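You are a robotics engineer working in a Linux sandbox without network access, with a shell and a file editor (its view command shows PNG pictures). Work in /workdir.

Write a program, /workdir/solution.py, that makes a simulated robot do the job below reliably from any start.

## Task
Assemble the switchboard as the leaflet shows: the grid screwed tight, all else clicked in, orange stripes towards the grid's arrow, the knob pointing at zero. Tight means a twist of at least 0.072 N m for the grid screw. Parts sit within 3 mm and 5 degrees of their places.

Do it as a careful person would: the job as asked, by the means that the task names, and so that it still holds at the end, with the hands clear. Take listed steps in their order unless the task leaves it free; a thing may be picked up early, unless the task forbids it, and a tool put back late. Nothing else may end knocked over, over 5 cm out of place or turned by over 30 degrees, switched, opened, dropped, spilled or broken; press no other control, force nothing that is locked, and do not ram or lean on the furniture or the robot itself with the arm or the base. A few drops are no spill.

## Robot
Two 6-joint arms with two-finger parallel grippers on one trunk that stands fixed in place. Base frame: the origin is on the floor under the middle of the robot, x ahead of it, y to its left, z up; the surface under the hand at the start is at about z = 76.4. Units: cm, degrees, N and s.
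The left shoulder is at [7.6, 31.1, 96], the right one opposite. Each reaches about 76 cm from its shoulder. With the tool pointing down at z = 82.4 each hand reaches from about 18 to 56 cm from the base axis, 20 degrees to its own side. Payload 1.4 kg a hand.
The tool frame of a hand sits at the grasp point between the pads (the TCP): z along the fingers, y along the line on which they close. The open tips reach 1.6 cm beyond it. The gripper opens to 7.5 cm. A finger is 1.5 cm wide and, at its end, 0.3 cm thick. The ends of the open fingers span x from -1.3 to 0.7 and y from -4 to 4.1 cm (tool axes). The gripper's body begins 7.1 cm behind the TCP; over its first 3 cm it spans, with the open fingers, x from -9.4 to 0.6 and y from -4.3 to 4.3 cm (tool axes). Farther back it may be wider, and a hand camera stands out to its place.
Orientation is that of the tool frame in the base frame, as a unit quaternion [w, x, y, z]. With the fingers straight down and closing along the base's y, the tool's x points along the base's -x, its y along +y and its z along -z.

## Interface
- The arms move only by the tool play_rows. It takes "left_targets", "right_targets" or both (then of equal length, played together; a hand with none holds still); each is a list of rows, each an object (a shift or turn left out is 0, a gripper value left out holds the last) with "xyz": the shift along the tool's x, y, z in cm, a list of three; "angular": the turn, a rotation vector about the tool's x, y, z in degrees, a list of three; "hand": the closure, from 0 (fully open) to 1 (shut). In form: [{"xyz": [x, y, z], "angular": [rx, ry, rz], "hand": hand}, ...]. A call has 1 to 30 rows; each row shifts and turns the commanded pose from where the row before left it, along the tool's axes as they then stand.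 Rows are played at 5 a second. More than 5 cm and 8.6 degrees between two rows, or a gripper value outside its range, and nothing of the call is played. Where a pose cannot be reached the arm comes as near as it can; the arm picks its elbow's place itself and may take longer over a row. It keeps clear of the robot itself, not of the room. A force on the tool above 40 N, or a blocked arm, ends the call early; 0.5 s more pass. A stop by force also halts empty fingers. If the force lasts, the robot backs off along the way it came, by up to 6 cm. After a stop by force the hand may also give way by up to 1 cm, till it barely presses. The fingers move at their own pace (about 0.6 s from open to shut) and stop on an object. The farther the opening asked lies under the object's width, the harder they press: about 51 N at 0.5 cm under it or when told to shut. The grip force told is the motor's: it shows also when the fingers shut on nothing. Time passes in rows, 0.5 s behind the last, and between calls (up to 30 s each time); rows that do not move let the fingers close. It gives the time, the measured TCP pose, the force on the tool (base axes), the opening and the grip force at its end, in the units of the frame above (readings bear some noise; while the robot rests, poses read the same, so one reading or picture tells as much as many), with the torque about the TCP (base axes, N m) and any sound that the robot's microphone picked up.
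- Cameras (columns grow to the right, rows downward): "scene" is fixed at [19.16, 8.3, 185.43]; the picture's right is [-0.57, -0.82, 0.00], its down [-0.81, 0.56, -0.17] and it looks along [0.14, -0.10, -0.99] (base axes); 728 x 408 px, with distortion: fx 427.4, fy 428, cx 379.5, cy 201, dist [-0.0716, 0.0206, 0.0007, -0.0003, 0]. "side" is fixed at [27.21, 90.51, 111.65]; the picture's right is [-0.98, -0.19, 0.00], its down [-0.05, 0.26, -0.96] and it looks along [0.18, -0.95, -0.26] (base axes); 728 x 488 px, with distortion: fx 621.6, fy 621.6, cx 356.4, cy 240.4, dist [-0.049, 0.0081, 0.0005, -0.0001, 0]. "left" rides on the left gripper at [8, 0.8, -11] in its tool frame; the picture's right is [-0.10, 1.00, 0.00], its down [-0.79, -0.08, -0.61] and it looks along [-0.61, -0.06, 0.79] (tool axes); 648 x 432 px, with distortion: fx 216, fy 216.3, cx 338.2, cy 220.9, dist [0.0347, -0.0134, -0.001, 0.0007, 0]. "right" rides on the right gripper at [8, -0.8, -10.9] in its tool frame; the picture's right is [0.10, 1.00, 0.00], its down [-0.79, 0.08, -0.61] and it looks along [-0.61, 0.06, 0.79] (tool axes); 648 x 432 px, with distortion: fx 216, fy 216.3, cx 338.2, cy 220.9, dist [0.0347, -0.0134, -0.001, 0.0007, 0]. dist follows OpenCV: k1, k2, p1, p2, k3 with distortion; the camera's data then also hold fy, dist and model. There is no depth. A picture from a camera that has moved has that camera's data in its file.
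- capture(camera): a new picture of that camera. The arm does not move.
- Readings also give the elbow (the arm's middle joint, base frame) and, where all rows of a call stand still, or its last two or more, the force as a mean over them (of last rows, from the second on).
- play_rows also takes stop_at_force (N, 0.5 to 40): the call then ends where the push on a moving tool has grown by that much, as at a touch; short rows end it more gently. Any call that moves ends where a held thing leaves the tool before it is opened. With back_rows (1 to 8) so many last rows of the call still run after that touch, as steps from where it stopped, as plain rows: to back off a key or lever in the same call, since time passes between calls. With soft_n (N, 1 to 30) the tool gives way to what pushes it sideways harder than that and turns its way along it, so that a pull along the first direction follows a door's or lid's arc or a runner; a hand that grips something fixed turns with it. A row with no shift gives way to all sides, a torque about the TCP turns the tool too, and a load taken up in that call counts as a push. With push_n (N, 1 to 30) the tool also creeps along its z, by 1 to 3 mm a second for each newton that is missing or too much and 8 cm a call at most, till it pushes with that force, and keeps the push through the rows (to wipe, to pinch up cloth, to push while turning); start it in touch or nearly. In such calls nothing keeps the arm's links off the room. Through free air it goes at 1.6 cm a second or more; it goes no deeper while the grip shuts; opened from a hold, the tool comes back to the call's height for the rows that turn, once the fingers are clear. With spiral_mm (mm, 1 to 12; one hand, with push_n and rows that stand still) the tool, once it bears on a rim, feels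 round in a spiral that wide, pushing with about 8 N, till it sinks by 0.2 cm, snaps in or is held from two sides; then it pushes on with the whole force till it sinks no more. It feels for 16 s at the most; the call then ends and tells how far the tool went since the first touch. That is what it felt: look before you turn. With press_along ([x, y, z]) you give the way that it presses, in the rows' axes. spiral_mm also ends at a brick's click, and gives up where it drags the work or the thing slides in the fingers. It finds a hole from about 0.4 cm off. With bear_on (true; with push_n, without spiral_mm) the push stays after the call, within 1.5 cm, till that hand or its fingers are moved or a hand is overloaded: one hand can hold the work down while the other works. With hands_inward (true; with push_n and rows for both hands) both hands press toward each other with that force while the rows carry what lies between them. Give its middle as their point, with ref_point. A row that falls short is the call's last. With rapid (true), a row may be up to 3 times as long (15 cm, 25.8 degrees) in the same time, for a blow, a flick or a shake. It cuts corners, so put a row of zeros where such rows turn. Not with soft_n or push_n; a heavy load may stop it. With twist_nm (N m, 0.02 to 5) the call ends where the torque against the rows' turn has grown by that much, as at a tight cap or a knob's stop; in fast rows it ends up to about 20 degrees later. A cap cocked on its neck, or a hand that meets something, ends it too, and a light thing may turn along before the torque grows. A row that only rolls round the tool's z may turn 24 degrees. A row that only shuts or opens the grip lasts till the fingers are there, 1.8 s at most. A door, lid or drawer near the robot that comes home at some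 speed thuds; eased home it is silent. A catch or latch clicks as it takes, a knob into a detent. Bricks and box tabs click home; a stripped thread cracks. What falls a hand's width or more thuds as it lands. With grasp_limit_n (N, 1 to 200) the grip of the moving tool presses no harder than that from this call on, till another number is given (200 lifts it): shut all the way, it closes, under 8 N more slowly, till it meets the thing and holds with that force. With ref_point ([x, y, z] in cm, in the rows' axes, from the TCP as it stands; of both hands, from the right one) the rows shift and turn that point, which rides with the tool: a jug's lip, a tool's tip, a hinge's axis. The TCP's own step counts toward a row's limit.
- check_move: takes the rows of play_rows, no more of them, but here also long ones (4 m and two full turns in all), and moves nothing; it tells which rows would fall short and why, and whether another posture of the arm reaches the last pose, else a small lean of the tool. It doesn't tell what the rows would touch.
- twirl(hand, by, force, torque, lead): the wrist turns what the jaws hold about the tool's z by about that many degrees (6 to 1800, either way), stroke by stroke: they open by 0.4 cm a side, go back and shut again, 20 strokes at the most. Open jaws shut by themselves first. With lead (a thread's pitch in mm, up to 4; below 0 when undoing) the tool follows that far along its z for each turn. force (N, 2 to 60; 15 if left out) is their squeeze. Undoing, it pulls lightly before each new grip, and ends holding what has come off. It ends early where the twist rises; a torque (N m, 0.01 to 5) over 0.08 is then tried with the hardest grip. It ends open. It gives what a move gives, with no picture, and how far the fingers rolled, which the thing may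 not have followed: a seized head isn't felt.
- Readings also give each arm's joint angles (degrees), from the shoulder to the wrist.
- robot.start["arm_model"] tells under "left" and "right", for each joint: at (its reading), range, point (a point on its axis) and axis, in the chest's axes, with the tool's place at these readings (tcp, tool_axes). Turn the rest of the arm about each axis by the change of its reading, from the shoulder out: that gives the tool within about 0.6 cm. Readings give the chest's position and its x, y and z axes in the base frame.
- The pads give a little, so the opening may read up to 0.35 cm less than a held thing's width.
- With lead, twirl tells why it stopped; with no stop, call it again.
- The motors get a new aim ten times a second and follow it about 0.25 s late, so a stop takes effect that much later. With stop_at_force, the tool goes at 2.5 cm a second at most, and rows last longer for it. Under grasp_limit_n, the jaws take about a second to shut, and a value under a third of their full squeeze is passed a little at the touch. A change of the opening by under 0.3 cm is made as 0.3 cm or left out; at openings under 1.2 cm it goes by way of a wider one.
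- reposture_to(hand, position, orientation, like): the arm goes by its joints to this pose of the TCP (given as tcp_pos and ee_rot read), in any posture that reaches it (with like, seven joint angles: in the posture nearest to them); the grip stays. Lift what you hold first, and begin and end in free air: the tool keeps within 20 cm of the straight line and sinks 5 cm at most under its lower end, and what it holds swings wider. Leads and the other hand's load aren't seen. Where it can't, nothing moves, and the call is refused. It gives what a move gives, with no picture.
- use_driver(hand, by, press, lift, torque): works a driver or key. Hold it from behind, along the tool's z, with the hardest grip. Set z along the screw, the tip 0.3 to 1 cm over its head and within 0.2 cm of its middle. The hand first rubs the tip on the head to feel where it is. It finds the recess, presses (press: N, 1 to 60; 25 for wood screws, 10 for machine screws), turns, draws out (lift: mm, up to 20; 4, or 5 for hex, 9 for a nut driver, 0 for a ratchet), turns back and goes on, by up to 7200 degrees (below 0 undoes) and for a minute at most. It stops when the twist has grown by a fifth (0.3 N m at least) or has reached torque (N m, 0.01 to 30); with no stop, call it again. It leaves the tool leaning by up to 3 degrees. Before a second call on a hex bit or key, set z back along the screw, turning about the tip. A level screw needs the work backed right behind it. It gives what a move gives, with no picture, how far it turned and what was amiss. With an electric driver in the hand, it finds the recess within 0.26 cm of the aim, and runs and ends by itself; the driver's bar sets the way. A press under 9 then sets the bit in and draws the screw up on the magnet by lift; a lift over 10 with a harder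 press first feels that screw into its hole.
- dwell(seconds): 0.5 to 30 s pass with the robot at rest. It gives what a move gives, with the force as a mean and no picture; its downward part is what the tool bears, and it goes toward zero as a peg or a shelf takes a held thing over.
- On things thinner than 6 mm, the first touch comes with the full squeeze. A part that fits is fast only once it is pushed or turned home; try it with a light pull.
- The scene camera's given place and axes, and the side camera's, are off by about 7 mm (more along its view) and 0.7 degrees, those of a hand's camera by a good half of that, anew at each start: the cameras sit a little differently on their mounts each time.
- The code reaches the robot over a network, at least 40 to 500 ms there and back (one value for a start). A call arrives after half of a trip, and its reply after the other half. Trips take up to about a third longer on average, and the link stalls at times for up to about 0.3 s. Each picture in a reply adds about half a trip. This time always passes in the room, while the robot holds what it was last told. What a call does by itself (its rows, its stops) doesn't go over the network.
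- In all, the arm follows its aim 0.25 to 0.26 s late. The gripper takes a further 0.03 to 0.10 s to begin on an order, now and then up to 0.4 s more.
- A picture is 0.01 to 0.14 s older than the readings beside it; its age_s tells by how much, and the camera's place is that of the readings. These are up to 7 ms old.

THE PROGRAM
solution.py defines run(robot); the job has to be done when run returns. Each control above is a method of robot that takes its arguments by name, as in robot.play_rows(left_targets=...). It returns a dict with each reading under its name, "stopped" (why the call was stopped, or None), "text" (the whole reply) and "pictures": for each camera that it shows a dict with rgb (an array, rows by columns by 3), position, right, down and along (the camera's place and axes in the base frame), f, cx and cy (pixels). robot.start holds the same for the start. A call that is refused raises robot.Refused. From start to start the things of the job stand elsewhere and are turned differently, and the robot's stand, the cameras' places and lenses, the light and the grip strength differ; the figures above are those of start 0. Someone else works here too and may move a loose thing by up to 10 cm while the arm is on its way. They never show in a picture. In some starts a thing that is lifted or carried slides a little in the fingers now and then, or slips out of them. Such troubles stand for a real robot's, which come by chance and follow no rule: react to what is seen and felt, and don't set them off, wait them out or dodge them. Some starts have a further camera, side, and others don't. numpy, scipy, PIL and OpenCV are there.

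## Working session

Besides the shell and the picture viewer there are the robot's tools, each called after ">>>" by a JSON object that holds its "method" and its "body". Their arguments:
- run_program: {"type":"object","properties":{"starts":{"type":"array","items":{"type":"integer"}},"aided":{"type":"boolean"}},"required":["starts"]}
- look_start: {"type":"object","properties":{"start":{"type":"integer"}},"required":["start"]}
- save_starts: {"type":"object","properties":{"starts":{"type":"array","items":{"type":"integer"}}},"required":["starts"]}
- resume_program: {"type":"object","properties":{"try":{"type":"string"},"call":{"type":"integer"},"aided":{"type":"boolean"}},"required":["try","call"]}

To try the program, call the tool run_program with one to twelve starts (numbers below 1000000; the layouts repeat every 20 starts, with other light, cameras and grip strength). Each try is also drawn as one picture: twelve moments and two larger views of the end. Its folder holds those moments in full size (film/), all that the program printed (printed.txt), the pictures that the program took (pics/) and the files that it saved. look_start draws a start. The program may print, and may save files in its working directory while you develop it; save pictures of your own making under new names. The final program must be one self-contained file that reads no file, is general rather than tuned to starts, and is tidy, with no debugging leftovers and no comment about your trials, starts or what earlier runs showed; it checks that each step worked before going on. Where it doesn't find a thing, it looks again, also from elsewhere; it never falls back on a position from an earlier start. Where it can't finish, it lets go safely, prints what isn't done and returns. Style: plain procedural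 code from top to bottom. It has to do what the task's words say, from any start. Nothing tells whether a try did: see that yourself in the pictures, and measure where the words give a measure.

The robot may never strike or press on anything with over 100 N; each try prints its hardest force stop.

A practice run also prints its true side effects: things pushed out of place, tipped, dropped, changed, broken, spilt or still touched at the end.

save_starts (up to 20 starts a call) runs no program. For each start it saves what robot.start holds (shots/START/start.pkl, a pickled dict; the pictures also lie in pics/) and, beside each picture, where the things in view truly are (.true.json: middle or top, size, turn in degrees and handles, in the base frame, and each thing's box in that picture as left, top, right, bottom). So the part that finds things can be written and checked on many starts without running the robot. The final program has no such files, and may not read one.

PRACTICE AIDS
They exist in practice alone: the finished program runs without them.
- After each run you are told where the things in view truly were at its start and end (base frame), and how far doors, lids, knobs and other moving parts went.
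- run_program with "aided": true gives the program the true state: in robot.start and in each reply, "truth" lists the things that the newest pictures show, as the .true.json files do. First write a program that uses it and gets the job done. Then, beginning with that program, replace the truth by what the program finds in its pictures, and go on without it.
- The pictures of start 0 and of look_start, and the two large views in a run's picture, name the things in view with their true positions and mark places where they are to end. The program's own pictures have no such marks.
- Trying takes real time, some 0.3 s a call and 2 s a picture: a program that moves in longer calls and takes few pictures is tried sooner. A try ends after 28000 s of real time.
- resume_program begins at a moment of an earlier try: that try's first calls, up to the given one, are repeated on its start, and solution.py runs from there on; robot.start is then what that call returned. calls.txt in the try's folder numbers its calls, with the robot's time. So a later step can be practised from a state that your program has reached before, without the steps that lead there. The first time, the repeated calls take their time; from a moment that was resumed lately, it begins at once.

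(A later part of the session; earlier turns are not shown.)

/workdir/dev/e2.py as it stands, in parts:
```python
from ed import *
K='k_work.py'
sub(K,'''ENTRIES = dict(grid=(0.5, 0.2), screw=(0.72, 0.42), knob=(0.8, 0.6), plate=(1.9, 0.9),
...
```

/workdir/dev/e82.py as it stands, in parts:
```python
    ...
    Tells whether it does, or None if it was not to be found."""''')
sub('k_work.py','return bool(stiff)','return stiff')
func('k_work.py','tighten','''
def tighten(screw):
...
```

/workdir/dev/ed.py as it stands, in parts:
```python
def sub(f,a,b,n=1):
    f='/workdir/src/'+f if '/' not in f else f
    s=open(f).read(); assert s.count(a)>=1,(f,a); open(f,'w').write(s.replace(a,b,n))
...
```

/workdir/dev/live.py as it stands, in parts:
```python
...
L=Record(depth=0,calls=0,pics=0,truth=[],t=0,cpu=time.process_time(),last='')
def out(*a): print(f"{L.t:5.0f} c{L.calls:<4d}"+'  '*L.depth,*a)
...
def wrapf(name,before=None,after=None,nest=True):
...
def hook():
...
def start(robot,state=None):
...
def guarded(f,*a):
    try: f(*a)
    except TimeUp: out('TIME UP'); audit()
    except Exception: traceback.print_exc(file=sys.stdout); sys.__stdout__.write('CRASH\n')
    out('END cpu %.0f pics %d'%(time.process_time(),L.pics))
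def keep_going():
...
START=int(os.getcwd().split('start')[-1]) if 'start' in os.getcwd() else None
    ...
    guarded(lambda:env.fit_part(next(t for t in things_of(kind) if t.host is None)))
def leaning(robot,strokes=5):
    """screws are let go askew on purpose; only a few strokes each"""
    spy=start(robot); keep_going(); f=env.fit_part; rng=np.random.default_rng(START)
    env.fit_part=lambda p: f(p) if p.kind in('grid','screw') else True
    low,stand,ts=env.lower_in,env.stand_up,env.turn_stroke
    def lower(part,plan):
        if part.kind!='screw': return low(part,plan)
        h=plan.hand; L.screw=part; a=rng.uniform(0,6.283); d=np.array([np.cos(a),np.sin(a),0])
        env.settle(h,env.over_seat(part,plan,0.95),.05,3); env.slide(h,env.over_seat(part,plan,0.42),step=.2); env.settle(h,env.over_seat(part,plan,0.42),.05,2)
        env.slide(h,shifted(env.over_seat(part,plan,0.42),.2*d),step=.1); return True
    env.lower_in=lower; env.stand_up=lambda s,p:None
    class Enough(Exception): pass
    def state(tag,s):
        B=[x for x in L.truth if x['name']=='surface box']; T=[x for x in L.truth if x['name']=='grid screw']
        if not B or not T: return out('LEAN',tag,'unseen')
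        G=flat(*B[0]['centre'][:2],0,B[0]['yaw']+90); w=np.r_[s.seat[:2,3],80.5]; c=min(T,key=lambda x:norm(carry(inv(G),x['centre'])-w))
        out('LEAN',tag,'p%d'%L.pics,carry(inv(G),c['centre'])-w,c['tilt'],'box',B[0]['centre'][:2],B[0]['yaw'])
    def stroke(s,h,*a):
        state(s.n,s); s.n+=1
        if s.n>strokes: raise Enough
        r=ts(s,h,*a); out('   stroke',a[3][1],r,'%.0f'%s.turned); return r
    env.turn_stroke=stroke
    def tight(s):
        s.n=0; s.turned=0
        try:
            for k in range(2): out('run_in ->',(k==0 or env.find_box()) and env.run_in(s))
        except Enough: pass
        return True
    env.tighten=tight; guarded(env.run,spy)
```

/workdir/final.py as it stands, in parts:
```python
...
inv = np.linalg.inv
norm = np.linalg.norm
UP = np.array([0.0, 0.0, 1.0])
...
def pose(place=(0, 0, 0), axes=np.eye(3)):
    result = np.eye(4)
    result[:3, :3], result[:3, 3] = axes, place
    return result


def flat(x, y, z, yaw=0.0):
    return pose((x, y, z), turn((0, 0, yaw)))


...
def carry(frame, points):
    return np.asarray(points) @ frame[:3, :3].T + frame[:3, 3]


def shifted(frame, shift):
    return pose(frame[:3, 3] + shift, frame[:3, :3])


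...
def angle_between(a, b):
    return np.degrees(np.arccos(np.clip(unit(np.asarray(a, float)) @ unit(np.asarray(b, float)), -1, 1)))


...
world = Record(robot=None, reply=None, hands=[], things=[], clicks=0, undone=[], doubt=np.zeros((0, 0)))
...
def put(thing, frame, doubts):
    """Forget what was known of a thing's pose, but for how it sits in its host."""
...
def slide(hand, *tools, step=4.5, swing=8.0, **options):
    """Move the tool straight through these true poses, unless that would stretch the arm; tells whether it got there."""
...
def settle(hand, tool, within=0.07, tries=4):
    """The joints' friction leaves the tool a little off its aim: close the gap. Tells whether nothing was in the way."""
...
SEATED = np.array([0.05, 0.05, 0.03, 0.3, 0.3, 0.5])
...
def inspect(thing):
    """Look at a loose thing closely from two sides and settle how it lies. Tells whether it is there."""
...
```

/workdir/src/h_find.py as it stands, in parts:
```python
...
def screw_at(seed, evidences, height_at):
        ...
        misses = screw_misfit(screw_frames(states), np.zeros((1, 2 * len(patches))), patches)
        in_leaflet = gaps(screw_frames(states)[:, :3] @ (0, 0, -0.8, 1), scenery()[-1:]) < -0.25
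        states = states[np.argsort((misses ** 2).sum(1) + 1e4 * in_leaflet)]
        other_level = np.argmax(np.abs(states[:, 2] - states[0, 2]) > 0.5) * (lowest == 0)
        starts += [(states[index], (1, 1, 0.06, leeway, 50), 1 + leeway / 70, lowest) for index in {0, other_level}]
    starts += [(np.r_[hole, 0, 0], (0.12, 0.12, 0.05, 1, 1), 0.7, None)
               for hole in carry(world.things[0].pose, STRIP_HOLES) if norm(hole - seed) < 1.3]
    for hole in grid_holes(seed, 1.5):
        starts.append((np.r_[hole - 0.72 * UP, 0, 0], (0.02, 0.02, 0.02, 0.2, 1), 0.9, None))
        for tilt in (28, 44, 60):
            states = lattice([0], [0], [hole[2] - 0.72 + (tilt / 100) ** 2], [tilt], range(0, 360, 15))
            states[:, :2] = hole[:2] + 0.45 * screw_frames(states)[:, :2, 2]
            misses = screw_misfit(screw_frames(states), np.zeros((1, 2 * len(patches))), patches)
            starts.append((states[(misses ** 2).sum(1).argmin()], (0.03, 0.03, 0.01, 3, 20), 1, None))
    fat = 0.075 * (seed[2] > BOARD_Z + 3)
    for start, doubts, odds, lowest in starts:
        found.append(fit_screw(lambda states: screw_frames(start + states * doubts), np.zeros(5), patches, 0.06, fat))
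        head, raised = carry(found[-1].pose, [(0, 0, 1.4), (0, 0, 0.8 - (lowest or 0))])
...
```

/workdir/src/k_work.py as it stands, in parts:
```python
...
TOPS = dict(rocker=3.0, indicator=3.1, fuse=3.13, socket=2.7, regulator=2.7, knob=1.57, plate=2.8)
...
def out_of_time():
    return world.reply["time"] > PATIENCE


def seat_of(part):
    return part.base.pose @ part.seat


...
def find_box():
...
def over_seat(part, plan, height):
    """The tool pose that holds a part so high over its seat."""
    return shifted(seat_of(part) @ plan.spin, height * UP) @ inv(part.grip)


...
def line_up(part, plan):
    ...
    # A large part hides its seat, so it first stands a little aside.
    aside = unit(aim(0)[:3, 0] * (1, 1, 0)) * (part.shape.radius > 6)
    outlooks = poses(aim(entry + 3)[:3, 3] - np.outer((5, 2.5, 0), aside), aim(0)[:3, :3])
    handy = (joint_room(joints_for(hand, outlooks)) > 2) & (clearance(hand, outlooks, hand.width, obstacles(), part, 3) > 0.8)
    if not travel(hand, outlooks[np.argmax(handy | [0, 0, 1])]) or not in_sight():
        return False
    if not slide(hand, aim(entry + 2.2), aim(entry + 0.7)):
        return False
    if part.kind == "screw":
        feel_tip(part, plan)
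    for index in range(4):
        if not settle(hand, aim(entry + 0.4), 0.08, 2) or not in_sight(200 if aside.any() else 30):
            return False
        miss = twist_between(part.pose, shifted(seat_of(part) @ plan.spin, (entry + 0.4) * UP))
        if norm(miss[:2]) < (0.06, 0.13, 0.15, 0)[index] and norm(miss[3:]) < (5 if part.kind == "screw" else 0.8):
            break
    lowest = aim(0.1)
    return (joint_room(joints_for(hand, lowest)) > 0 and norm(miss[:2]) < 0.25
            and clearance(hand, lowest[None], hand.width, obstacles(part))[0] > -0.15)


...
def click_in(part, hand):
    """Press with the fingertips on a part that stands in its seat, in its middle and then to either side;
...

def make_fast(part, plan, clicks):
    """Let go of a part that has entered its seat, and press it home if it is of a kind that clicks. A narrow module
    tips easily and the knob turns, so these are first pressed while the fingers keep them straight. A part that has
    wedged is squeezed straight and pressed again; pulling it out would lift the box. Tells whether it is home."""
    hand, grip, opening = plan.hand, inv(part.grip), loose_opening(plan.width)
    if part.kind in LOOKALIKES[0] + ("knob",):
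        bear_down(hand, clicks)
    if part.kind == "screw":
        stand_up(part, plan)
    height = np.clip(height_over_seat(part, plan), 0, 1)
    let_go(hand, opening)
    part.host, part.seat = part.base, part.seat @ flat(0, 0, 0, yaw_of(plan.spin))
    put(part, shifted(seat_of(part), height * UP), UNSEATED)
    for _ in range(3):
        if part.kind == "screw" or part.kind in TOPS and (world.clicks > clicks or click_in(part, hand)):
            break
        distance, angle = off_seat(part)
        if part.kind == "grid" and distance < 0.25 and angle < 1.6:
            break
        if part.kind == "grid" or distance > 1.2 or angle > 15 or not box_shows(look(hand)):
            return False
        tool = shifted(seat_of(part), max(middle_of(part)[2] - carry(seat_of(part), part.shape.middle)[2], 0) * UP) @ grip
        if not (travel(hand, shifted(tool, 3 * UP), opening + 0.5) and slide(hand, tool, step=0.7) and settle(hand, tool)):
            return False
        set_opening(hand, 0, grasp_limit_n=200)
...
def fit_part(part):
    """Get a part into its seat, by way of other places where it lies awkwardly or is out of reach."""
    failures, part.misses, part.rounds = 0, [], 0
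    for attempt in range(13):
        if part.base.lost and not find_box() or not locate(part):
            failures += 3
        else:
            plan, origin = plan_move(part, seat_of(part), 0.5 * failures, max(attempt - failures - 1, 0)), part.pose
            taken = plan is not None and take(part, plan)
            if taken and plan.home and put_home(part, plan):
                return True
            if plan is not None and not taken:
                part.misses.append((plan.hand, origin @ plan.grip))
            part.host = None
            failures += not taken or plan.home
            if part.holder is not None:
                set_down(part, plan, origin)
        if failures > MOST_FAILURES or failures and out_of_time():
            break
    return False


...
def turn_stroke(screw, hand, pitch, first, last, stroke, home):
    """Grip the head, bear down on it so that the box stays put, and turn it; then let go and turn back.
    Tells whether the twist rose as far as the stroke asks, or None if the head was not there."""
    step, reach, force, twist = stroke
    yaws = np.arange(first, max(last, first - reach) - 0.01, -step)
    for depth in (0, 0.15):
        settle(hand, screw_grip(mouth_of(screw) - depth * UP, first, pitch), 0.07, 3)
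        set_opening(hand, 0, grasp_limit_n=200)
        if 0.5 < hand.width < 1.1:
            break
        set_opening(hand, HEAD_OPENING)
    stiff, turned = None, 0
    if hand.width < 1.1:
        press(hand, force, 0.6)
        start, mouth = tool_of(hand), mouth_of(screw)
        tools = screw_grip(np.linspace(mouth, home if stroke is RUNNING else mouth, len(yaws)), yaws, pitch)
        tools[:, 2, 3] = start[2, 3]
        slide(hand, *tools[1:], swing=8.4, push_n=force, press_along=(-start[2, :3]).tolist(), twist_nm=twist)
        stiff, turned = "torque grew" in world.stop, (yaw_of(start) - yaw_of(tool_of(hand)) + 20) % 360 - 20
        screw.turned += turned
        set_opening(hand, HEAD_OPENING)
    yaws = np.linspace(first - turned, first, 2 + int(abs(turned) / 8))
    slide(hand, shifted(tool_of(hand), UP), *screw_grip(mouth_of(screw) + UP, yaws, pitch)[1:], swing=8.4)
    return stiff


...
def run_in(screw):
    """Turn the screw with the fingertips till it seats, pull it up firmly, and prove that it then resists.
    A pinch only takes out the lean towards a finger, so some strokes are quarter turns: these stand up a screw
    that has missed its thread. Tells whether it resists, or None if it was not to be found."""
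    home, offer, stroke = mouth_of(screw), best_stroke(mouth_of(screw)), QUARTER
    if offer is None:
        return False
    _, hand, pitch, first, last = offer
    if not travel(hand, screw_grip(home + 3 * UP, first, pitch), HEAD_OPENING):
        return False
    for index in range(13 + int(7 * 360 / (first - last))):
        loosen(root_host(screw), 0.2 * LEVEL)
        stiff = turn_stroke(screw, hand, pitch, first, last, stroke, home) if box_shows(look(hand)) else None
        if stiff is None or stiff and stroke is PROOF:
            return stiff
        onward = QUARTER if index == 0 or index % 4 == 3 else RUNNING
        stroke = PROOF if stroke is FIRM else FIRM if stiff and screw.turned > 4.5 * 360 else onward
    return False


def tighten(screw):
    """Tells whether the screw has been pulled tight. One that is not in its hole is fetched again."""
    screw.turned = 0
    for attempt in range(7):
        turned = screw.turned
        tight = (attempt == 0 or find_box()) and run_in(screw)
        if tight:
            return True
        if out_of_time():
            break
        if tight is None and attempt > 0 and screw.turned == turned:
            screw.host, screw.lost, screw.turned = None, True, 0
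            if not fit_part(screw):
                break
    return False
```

```bash
cd /workdir/dev; cat > /tmp/e1.py <<'EOF'
from ed import *
sub('h_find.py','''        starts.append((np.r_[hole - 0.72 * UP, 0, 0], (0.02, 0.02, 0.02, 0.2, 1), 0.9, None))
''','''        starts += [(np.r_[hole - depth * UP, 0, 0], (0.02, 0.02, 0.02, 0.2, 1), 0.9, None) for depth in (0.72, 1.1)]
''')
sub('k_work.py','''def make_fast(part, plan, clicks):
''','''def stands_in_hole(screw):
    return norm((screw.pose - seat_of(screw))[:2, 3]) < 0.3 and angle_between(screw.pose[:3, 2], UP) < 14


def stays_in_hole(screw):
    """Look at a screw that has been let go in its hole. Tells False if it shows leaning there or lying beside it."""
    screw.host = None
    if inspect(screw) and not stands_in_hole(screw):
        return False
    screw.host = screw.base
    put(screw, seat_of(screw), SEATED)
    return True


def make_fast(part, plan, clicks):
''')
sub('k_work.py','''    for _ in range(3):
        if part.kind == "screw" or part.kind in TOPS and (world.clicks > clicks or click_in(part, hand)):
            break
''','''    if part.kind == "screw":
        return stays_in_hole(part)
    for _ in range(3):
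        if part.kind in TOPS and (world.clicks > clicks or click_in(part, hand)):
            break
''')
sub('k_work.py','''            failures += 3
        else:
''','''            failures += 3
        elif part.kind == "screw" and stands_in_hole(part) and stays_in_hole(part):
            return True
        else:
''')
sub('k_work.py','''    """Tells whether the screw has been pulled tight. One that is not in its hole is fetched again."""
    screw.turned = 0
    for attempt in range(7):
        turned = screw.turned
        tight = (attempt == 0 or find_box()) and run_in(screw)
        if tight:
            return True
        if out_of_time():
            break
        if tight is None and attempt > 0 and screw.turned == turned:
            screw.host, screw.lost, screw.turned = None, True, 0
            if not fit_part(screw):
                break
    return False
''','''    """Tells whether the screw has been pulled tight. One that leans, or that the fingers have missed twice,
    is fetched and put in again."""
    screw.turned, misses = 0, 0
    for _ in range(7):
        turned = screw.turned
        if run_in(screw):
            return True
        if out_of_time() or not find_box():
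            break
        misses = (misses + 1) * (screw.turned == turned)
        if not stays_in_hole(screw) or misses > 1:
            screw.host, screw.turned, misses = None, 0, 0
            if not fit_part(screw):
                break
    return False
''')
sub('k_work.py','''    """Turn the screw with the fingertips till it seats, pull it up firmly, and prove that it then resists.
    A pinch only takes out the lean towards a finger, so some strokes are quarter turns: these stand up a screw
    that has missed its thread. Tells whether it resists, or None if it was not to be found."""''','''    """Turn the screw with the fingertips till it seats, pull it up firmly, and prove that it then resists.
    A pinch only takes out the lean towards a finger, so some strokes are quarter turns: these stand up a screw
    that has missed its thread. Tells whether it resists."""''')
sub('k_work.py','''            return stiff
        onward''','''            return bool(stiff)
        onward''')
EOF
PYTHONPATH=. python3 /tmp/e1.py
python3 - <<'EOF'
s=open('live.py').read()
i=s.index('def leaning(')
s=s[:i]+'''def leaning(robot,strokes=3):
    """screws are first let go askew on purpose"""
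    spy=start(robot); keep_going(); f=env.fit_part; rng=np.random.default_rng(START); old=START in(20,40,47,7,2)
    env.fit_part=lambda p: f(p) if p.kind in('grid','screw') else True
    low,stand,ts=env.lower_in,env.stand_up,env.turn_stroke
    def lower(part,plan):
        if part.kind!='screw' or hasattr(part,'provoked'): part.skip=False; return low(part,plan)
        part.provoked=part.skip=True; z,side=(.42,.2) if old else (.5,.25)
        h=plan.hand; L.screw=part; a=rng.uniform(0,6.283); d=np.array([np.cos(a),np.sin(a),0])
        env.settle(h,env.over_seat(part,plan,0.95),.05,3); env.slide(h,env.over_seat(part,plan,z),step=.2); env.settle(h,env.over_seat(part,plan,z),.05,2)
        env.slide(h,shifted(env.over_seat(part,plan,z),side*d),step=.1); return True
    env.lower_in=lower; env.stand_up=lambda s,p:s.skip or stand(s,p)
    class Enough(Exception): pass
    def state(tag,s):
        B=[x for x in L.truth if x['name']=='surface box']; T=[x for x in L.truth if x['name']=='grid screw']
        if not B or not T: return out('LEAN',tag,'unseen')
        G=flat(*B[0]['centre'][:2],0,B[0]['yaw']+90); w=np.r_[s.seat[:2,3],80.5]; c=min(T,key=lambda x:norm(carry(inv(G),x['centre'])-w))
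        out('LEAN',tag,'p%d'%L.pics,carry(inv(G),c['centre'])-w,c['tilt'],'box',B[0]['centre'][:2],B[0]['yaw'],[(x['centre'][2],x['tilt']) for x in L.truth if x['name']=='module grid'])
    wrapf('stays_in_hole',after=lambda r,s:state('stays=%s'%r,s))
    def stroke(s,h,*a):
        s.n+=1
        if s.n>strokes and START%20 not in(1,9,5): raise Enough
        return ts(s,h,*a)
    env.turn_stroke=stroke; t=env.tighten.__closure__ and [c.cell_contents for c in env.tighten.__closure__ if getattr(c.cell_contents,'__name__','')=='g'][0]
    def tight(s):
        s.n=0
        if s.host is None: return True
        try: t(s)
        except Enough: pass
        out('CHECK'); env.stays_in_hole(s); s.host=s.base; env.put(s,seat_of(s),SEATED)
        return True
    env.tighten=tight; guarded(env.run,spy)
'''
open('live.py','w').write(s)
EOF
cat > /tmp/h.py <<'EOF'
import sys; sys.path.insert(0,'/workdir/dev')
from live import *
def run(robot): leaning(robot)
EOF
python3 - <<'EOF'
import sys; sys.path.insert(0,'/workdir/dev')
import live, env
live.hook(); live.keep_going()
print([getattr(c.cell_contents,'__name__','') for c in env.tighten.__closure__])
EOF
timeout 100 python3 t120.py | cut -c1-150 | tail -32
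```

```text
['safe', 'g']
46_start131 p55 true [ 0.  -0.1  0.5]   0 | True [-0.01  0.02 -0.  ]   0 sh 0.85 tot 1151 cov 501 2nd 404 up 604 other 719 1.7s
46_start131 p57 true [-0.1  0.   0.5]   0 | True [ 0.    0.01 -0.  ]   0 sh 0.83 tot 849 cov 370 2nd 410 up 445 other 532 1.4s
46_start132 p65 true [-0.04  0.    0.5 ]   0 | True [-0.02  0.01 -0.  ]   0 sh 0.83 tot 800 cov 354 2nd 395 up 419 other 489 1.3s
46_start132 p67 true [ 0.04 -0.    0.5 ]   0 | True [-0.01  0.01  0.  ]   0 sh 0.85 tot 1381 cov 567 2nd 673 up 722 other 845 2.0s
46_start135 p116 true [-10.9  19.9  -2.9]  78 | False [1.15 1.46 0.62] 178 sh 0.42 tot 199 cov 364 2nd 42 up 2077 other 1014 1.6s
46_start135 p118 true [22.1  3.6 -2.9]  78 | False [0.54 3.08 1.14] 179 sh 0.21 tot -175 cov 641 2nd 0 up 0 other 1387 1.6s
46_start136 p75 true [-0.09  0.02  0.5 ]   0 | True [-0.02  0.01  0.01]   0 sh 0.84 tot 875 cov 361 2nd 419 up 522 other 614 1.4s
46_start136 p77 true [ 0.19 -0.12  0.4 ]  34 | True [ 0.15 -0.21  0.1 ]  42 sh 0.61 tot 813 cov 639 2nd 339 up 1326 other 1150 1.7s
46_start139 p56 true [-0.24 -0.39  0.6 ]  67 | True [-0.15 -0.36 -0.02]  71 sh 0.65 tot 673 cov 498 2nd 224 up 1454 other 867 1.1s
46_start139 p58 true [ 0.03 -0.01  0.5 ]   0 | True [ 0.02 -0.    0.01]   0 sh 0.86 tot 1345 cov 561 2nd 650 up 703 other 809 1.9s
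47_start141 p64 true [-0.04  0.    0.5 ]   0 | True [0.01 0.   0.  ]   0 sh 0.84 tot 921 cov 365 2nd 452 up 439 other 507 1.4s
47_start141 p66 true [-0.45 -0.81  0.7 ]   3 | True [-0.19 -0.75  0.75] 170 sh 0.70 tot 1125 cov 718 2nd 423 up 1464 other 759 1.9s
47_start143 p68 true [-0.04  0.    0.5 ]   0 | True [-0.01 -0.01 -0.  ]   0 sh 0.84 tot 1081 cov 467 2nd 409 up 475 other 606 1.6s
47_start143 p70 true [-0.07  0.5   0.6 ]  66 | True [-0.06  0.37  0.01]  68 sh 0.63 tot 1072 cov 822 2nd 528 up 2607 other 2230 1.8s
47_start145 p49 true [-0.09 -0.05  0.5 ]   0 | True [-0.02  0.01  0.  ]   0 sh 0.84 tot 1108 cov 491 2nd 370 up 822 other 1034 1.8s
47_start145 p51 true [ 0.08 -0.05  0.5 ]   0 | True [-0.03 -0.01  0.  ]   0 sh 0.84 tot 1375 cov 591 2nd 652 up 872 other 1058 1.9s
47_start146 p94 true [0.  0.  0.5]   0 | True [0.03 0.03 0.01]   0 sh 0.84 tot 1430 cov 576 2nd 712 up 957 other 1071 2.1s
47_start146 p96 true [ 0.  15.6  0.5]   0 | False [-0.53 -0.88  0.6 ] 177 sh 0.24 tot -60 cov 383 2nd 0 up 1190 other 918 1.2s
47_start148 p69 true [0.04 0.   0.5 ]   0 | True [-0.01 -0.02  0.01]   0 sh 0.78 tot 1012 cov 451 2nd 315 up 650 other 734 1.5s
47_start148 p71 true [-0.14 -0.2   0.5 ]  25 | True [-0.15 -0.2   0.06]  29 sh 0.78 tot 1411 cov 698 2nd 550 up 1307 other 1271 1.5s
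47_start149 p60 true [0.  0.  0.5]   0 | True [-0.02  0.02  0.  ]   0 sh 0.73 tot 897 cov 446 2nd 369 up 804 other 901 1.3s
47_start149 p62 true [ 0.1 -0.   0.5]   0 | True [-0.01  0.01  0.01]   0 sh 0.85 tot 912 cov 356 2nd 419 up 420 other 488 1.1s
47_start150 p63 true [0.04 0.   0.5 ]   0 | True [-0.02  0.    0.  ]   0 sh 0.82 tot 761 cov 326 2nd 311 up 485 other 580 1.0s
47_start150 p65 true [ 1.66 10.97 -2.5 ]  78 | False [ 0.01  0.02 -0.41]   0 sh 0.16 tot -197 cov 433 2nd -93 up 1272 other 1460 1.4s
47_start151 p56 true [ 0.1 -0.   0.5]   0 | True [ 0.02 -0.01  0.  ]   0 sh 0.84 tot 1168 cov 499 2nd 418 up 538 other 595 1.4s
47_start151 p58 true [-0.1 -0.   0.5]   0 | True [ 0.03 -0.01  0.01]   0 sh 0.85 tot 1116 cov 466 2nd 453 up 680 other 806 1.3s
47_start152 p54 true [0.  0.  0.5]   0 | True [-0.02  0.    0.  ]   0 sh 0.84 tot 905 cov 369 2nd 434 up 474 other 567 1.1s
47_start152 p56 true [-0.1  0.   0.5]   0 | True [0.   0.   0.01]   0 sh 0.85 tot 1452 cov 577 2nd 724 up 862 other 994 1.7s
47_start155 p117 true [  0.  -15.6   0.5]   0 | False [0.92 1.37 0.61] 179 sh 0.36 tot 98 cov 303 2nd 39 up 1275 other 763 0.9s
47_start155 p119 true [0.  0.  0.5]   0 | True [-0.02 -0.02  0.01]   0 sh 0.79 tot 839 cov 317 2nd 392 up 566 other 606 1.0s
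47_start159 p65 true [  0.1 -15.6   0.5]   0 | False [0.96 1.43 0.72] 177 sh 0.42 tot 139 cov 242 2nd 50 up 1562 other 851 1.2s
47_start159 p67 true [ 0.1 -0.   0.5]   0 | True [0.02 0.01 0.01]   0 sh 0.85 tot 1143 cov 471 2nd 447 up 557 other 651 1.4s
```

```bash
cd /workdir; cp /tmp/h.py solution.py
```

```text
(no output)
```

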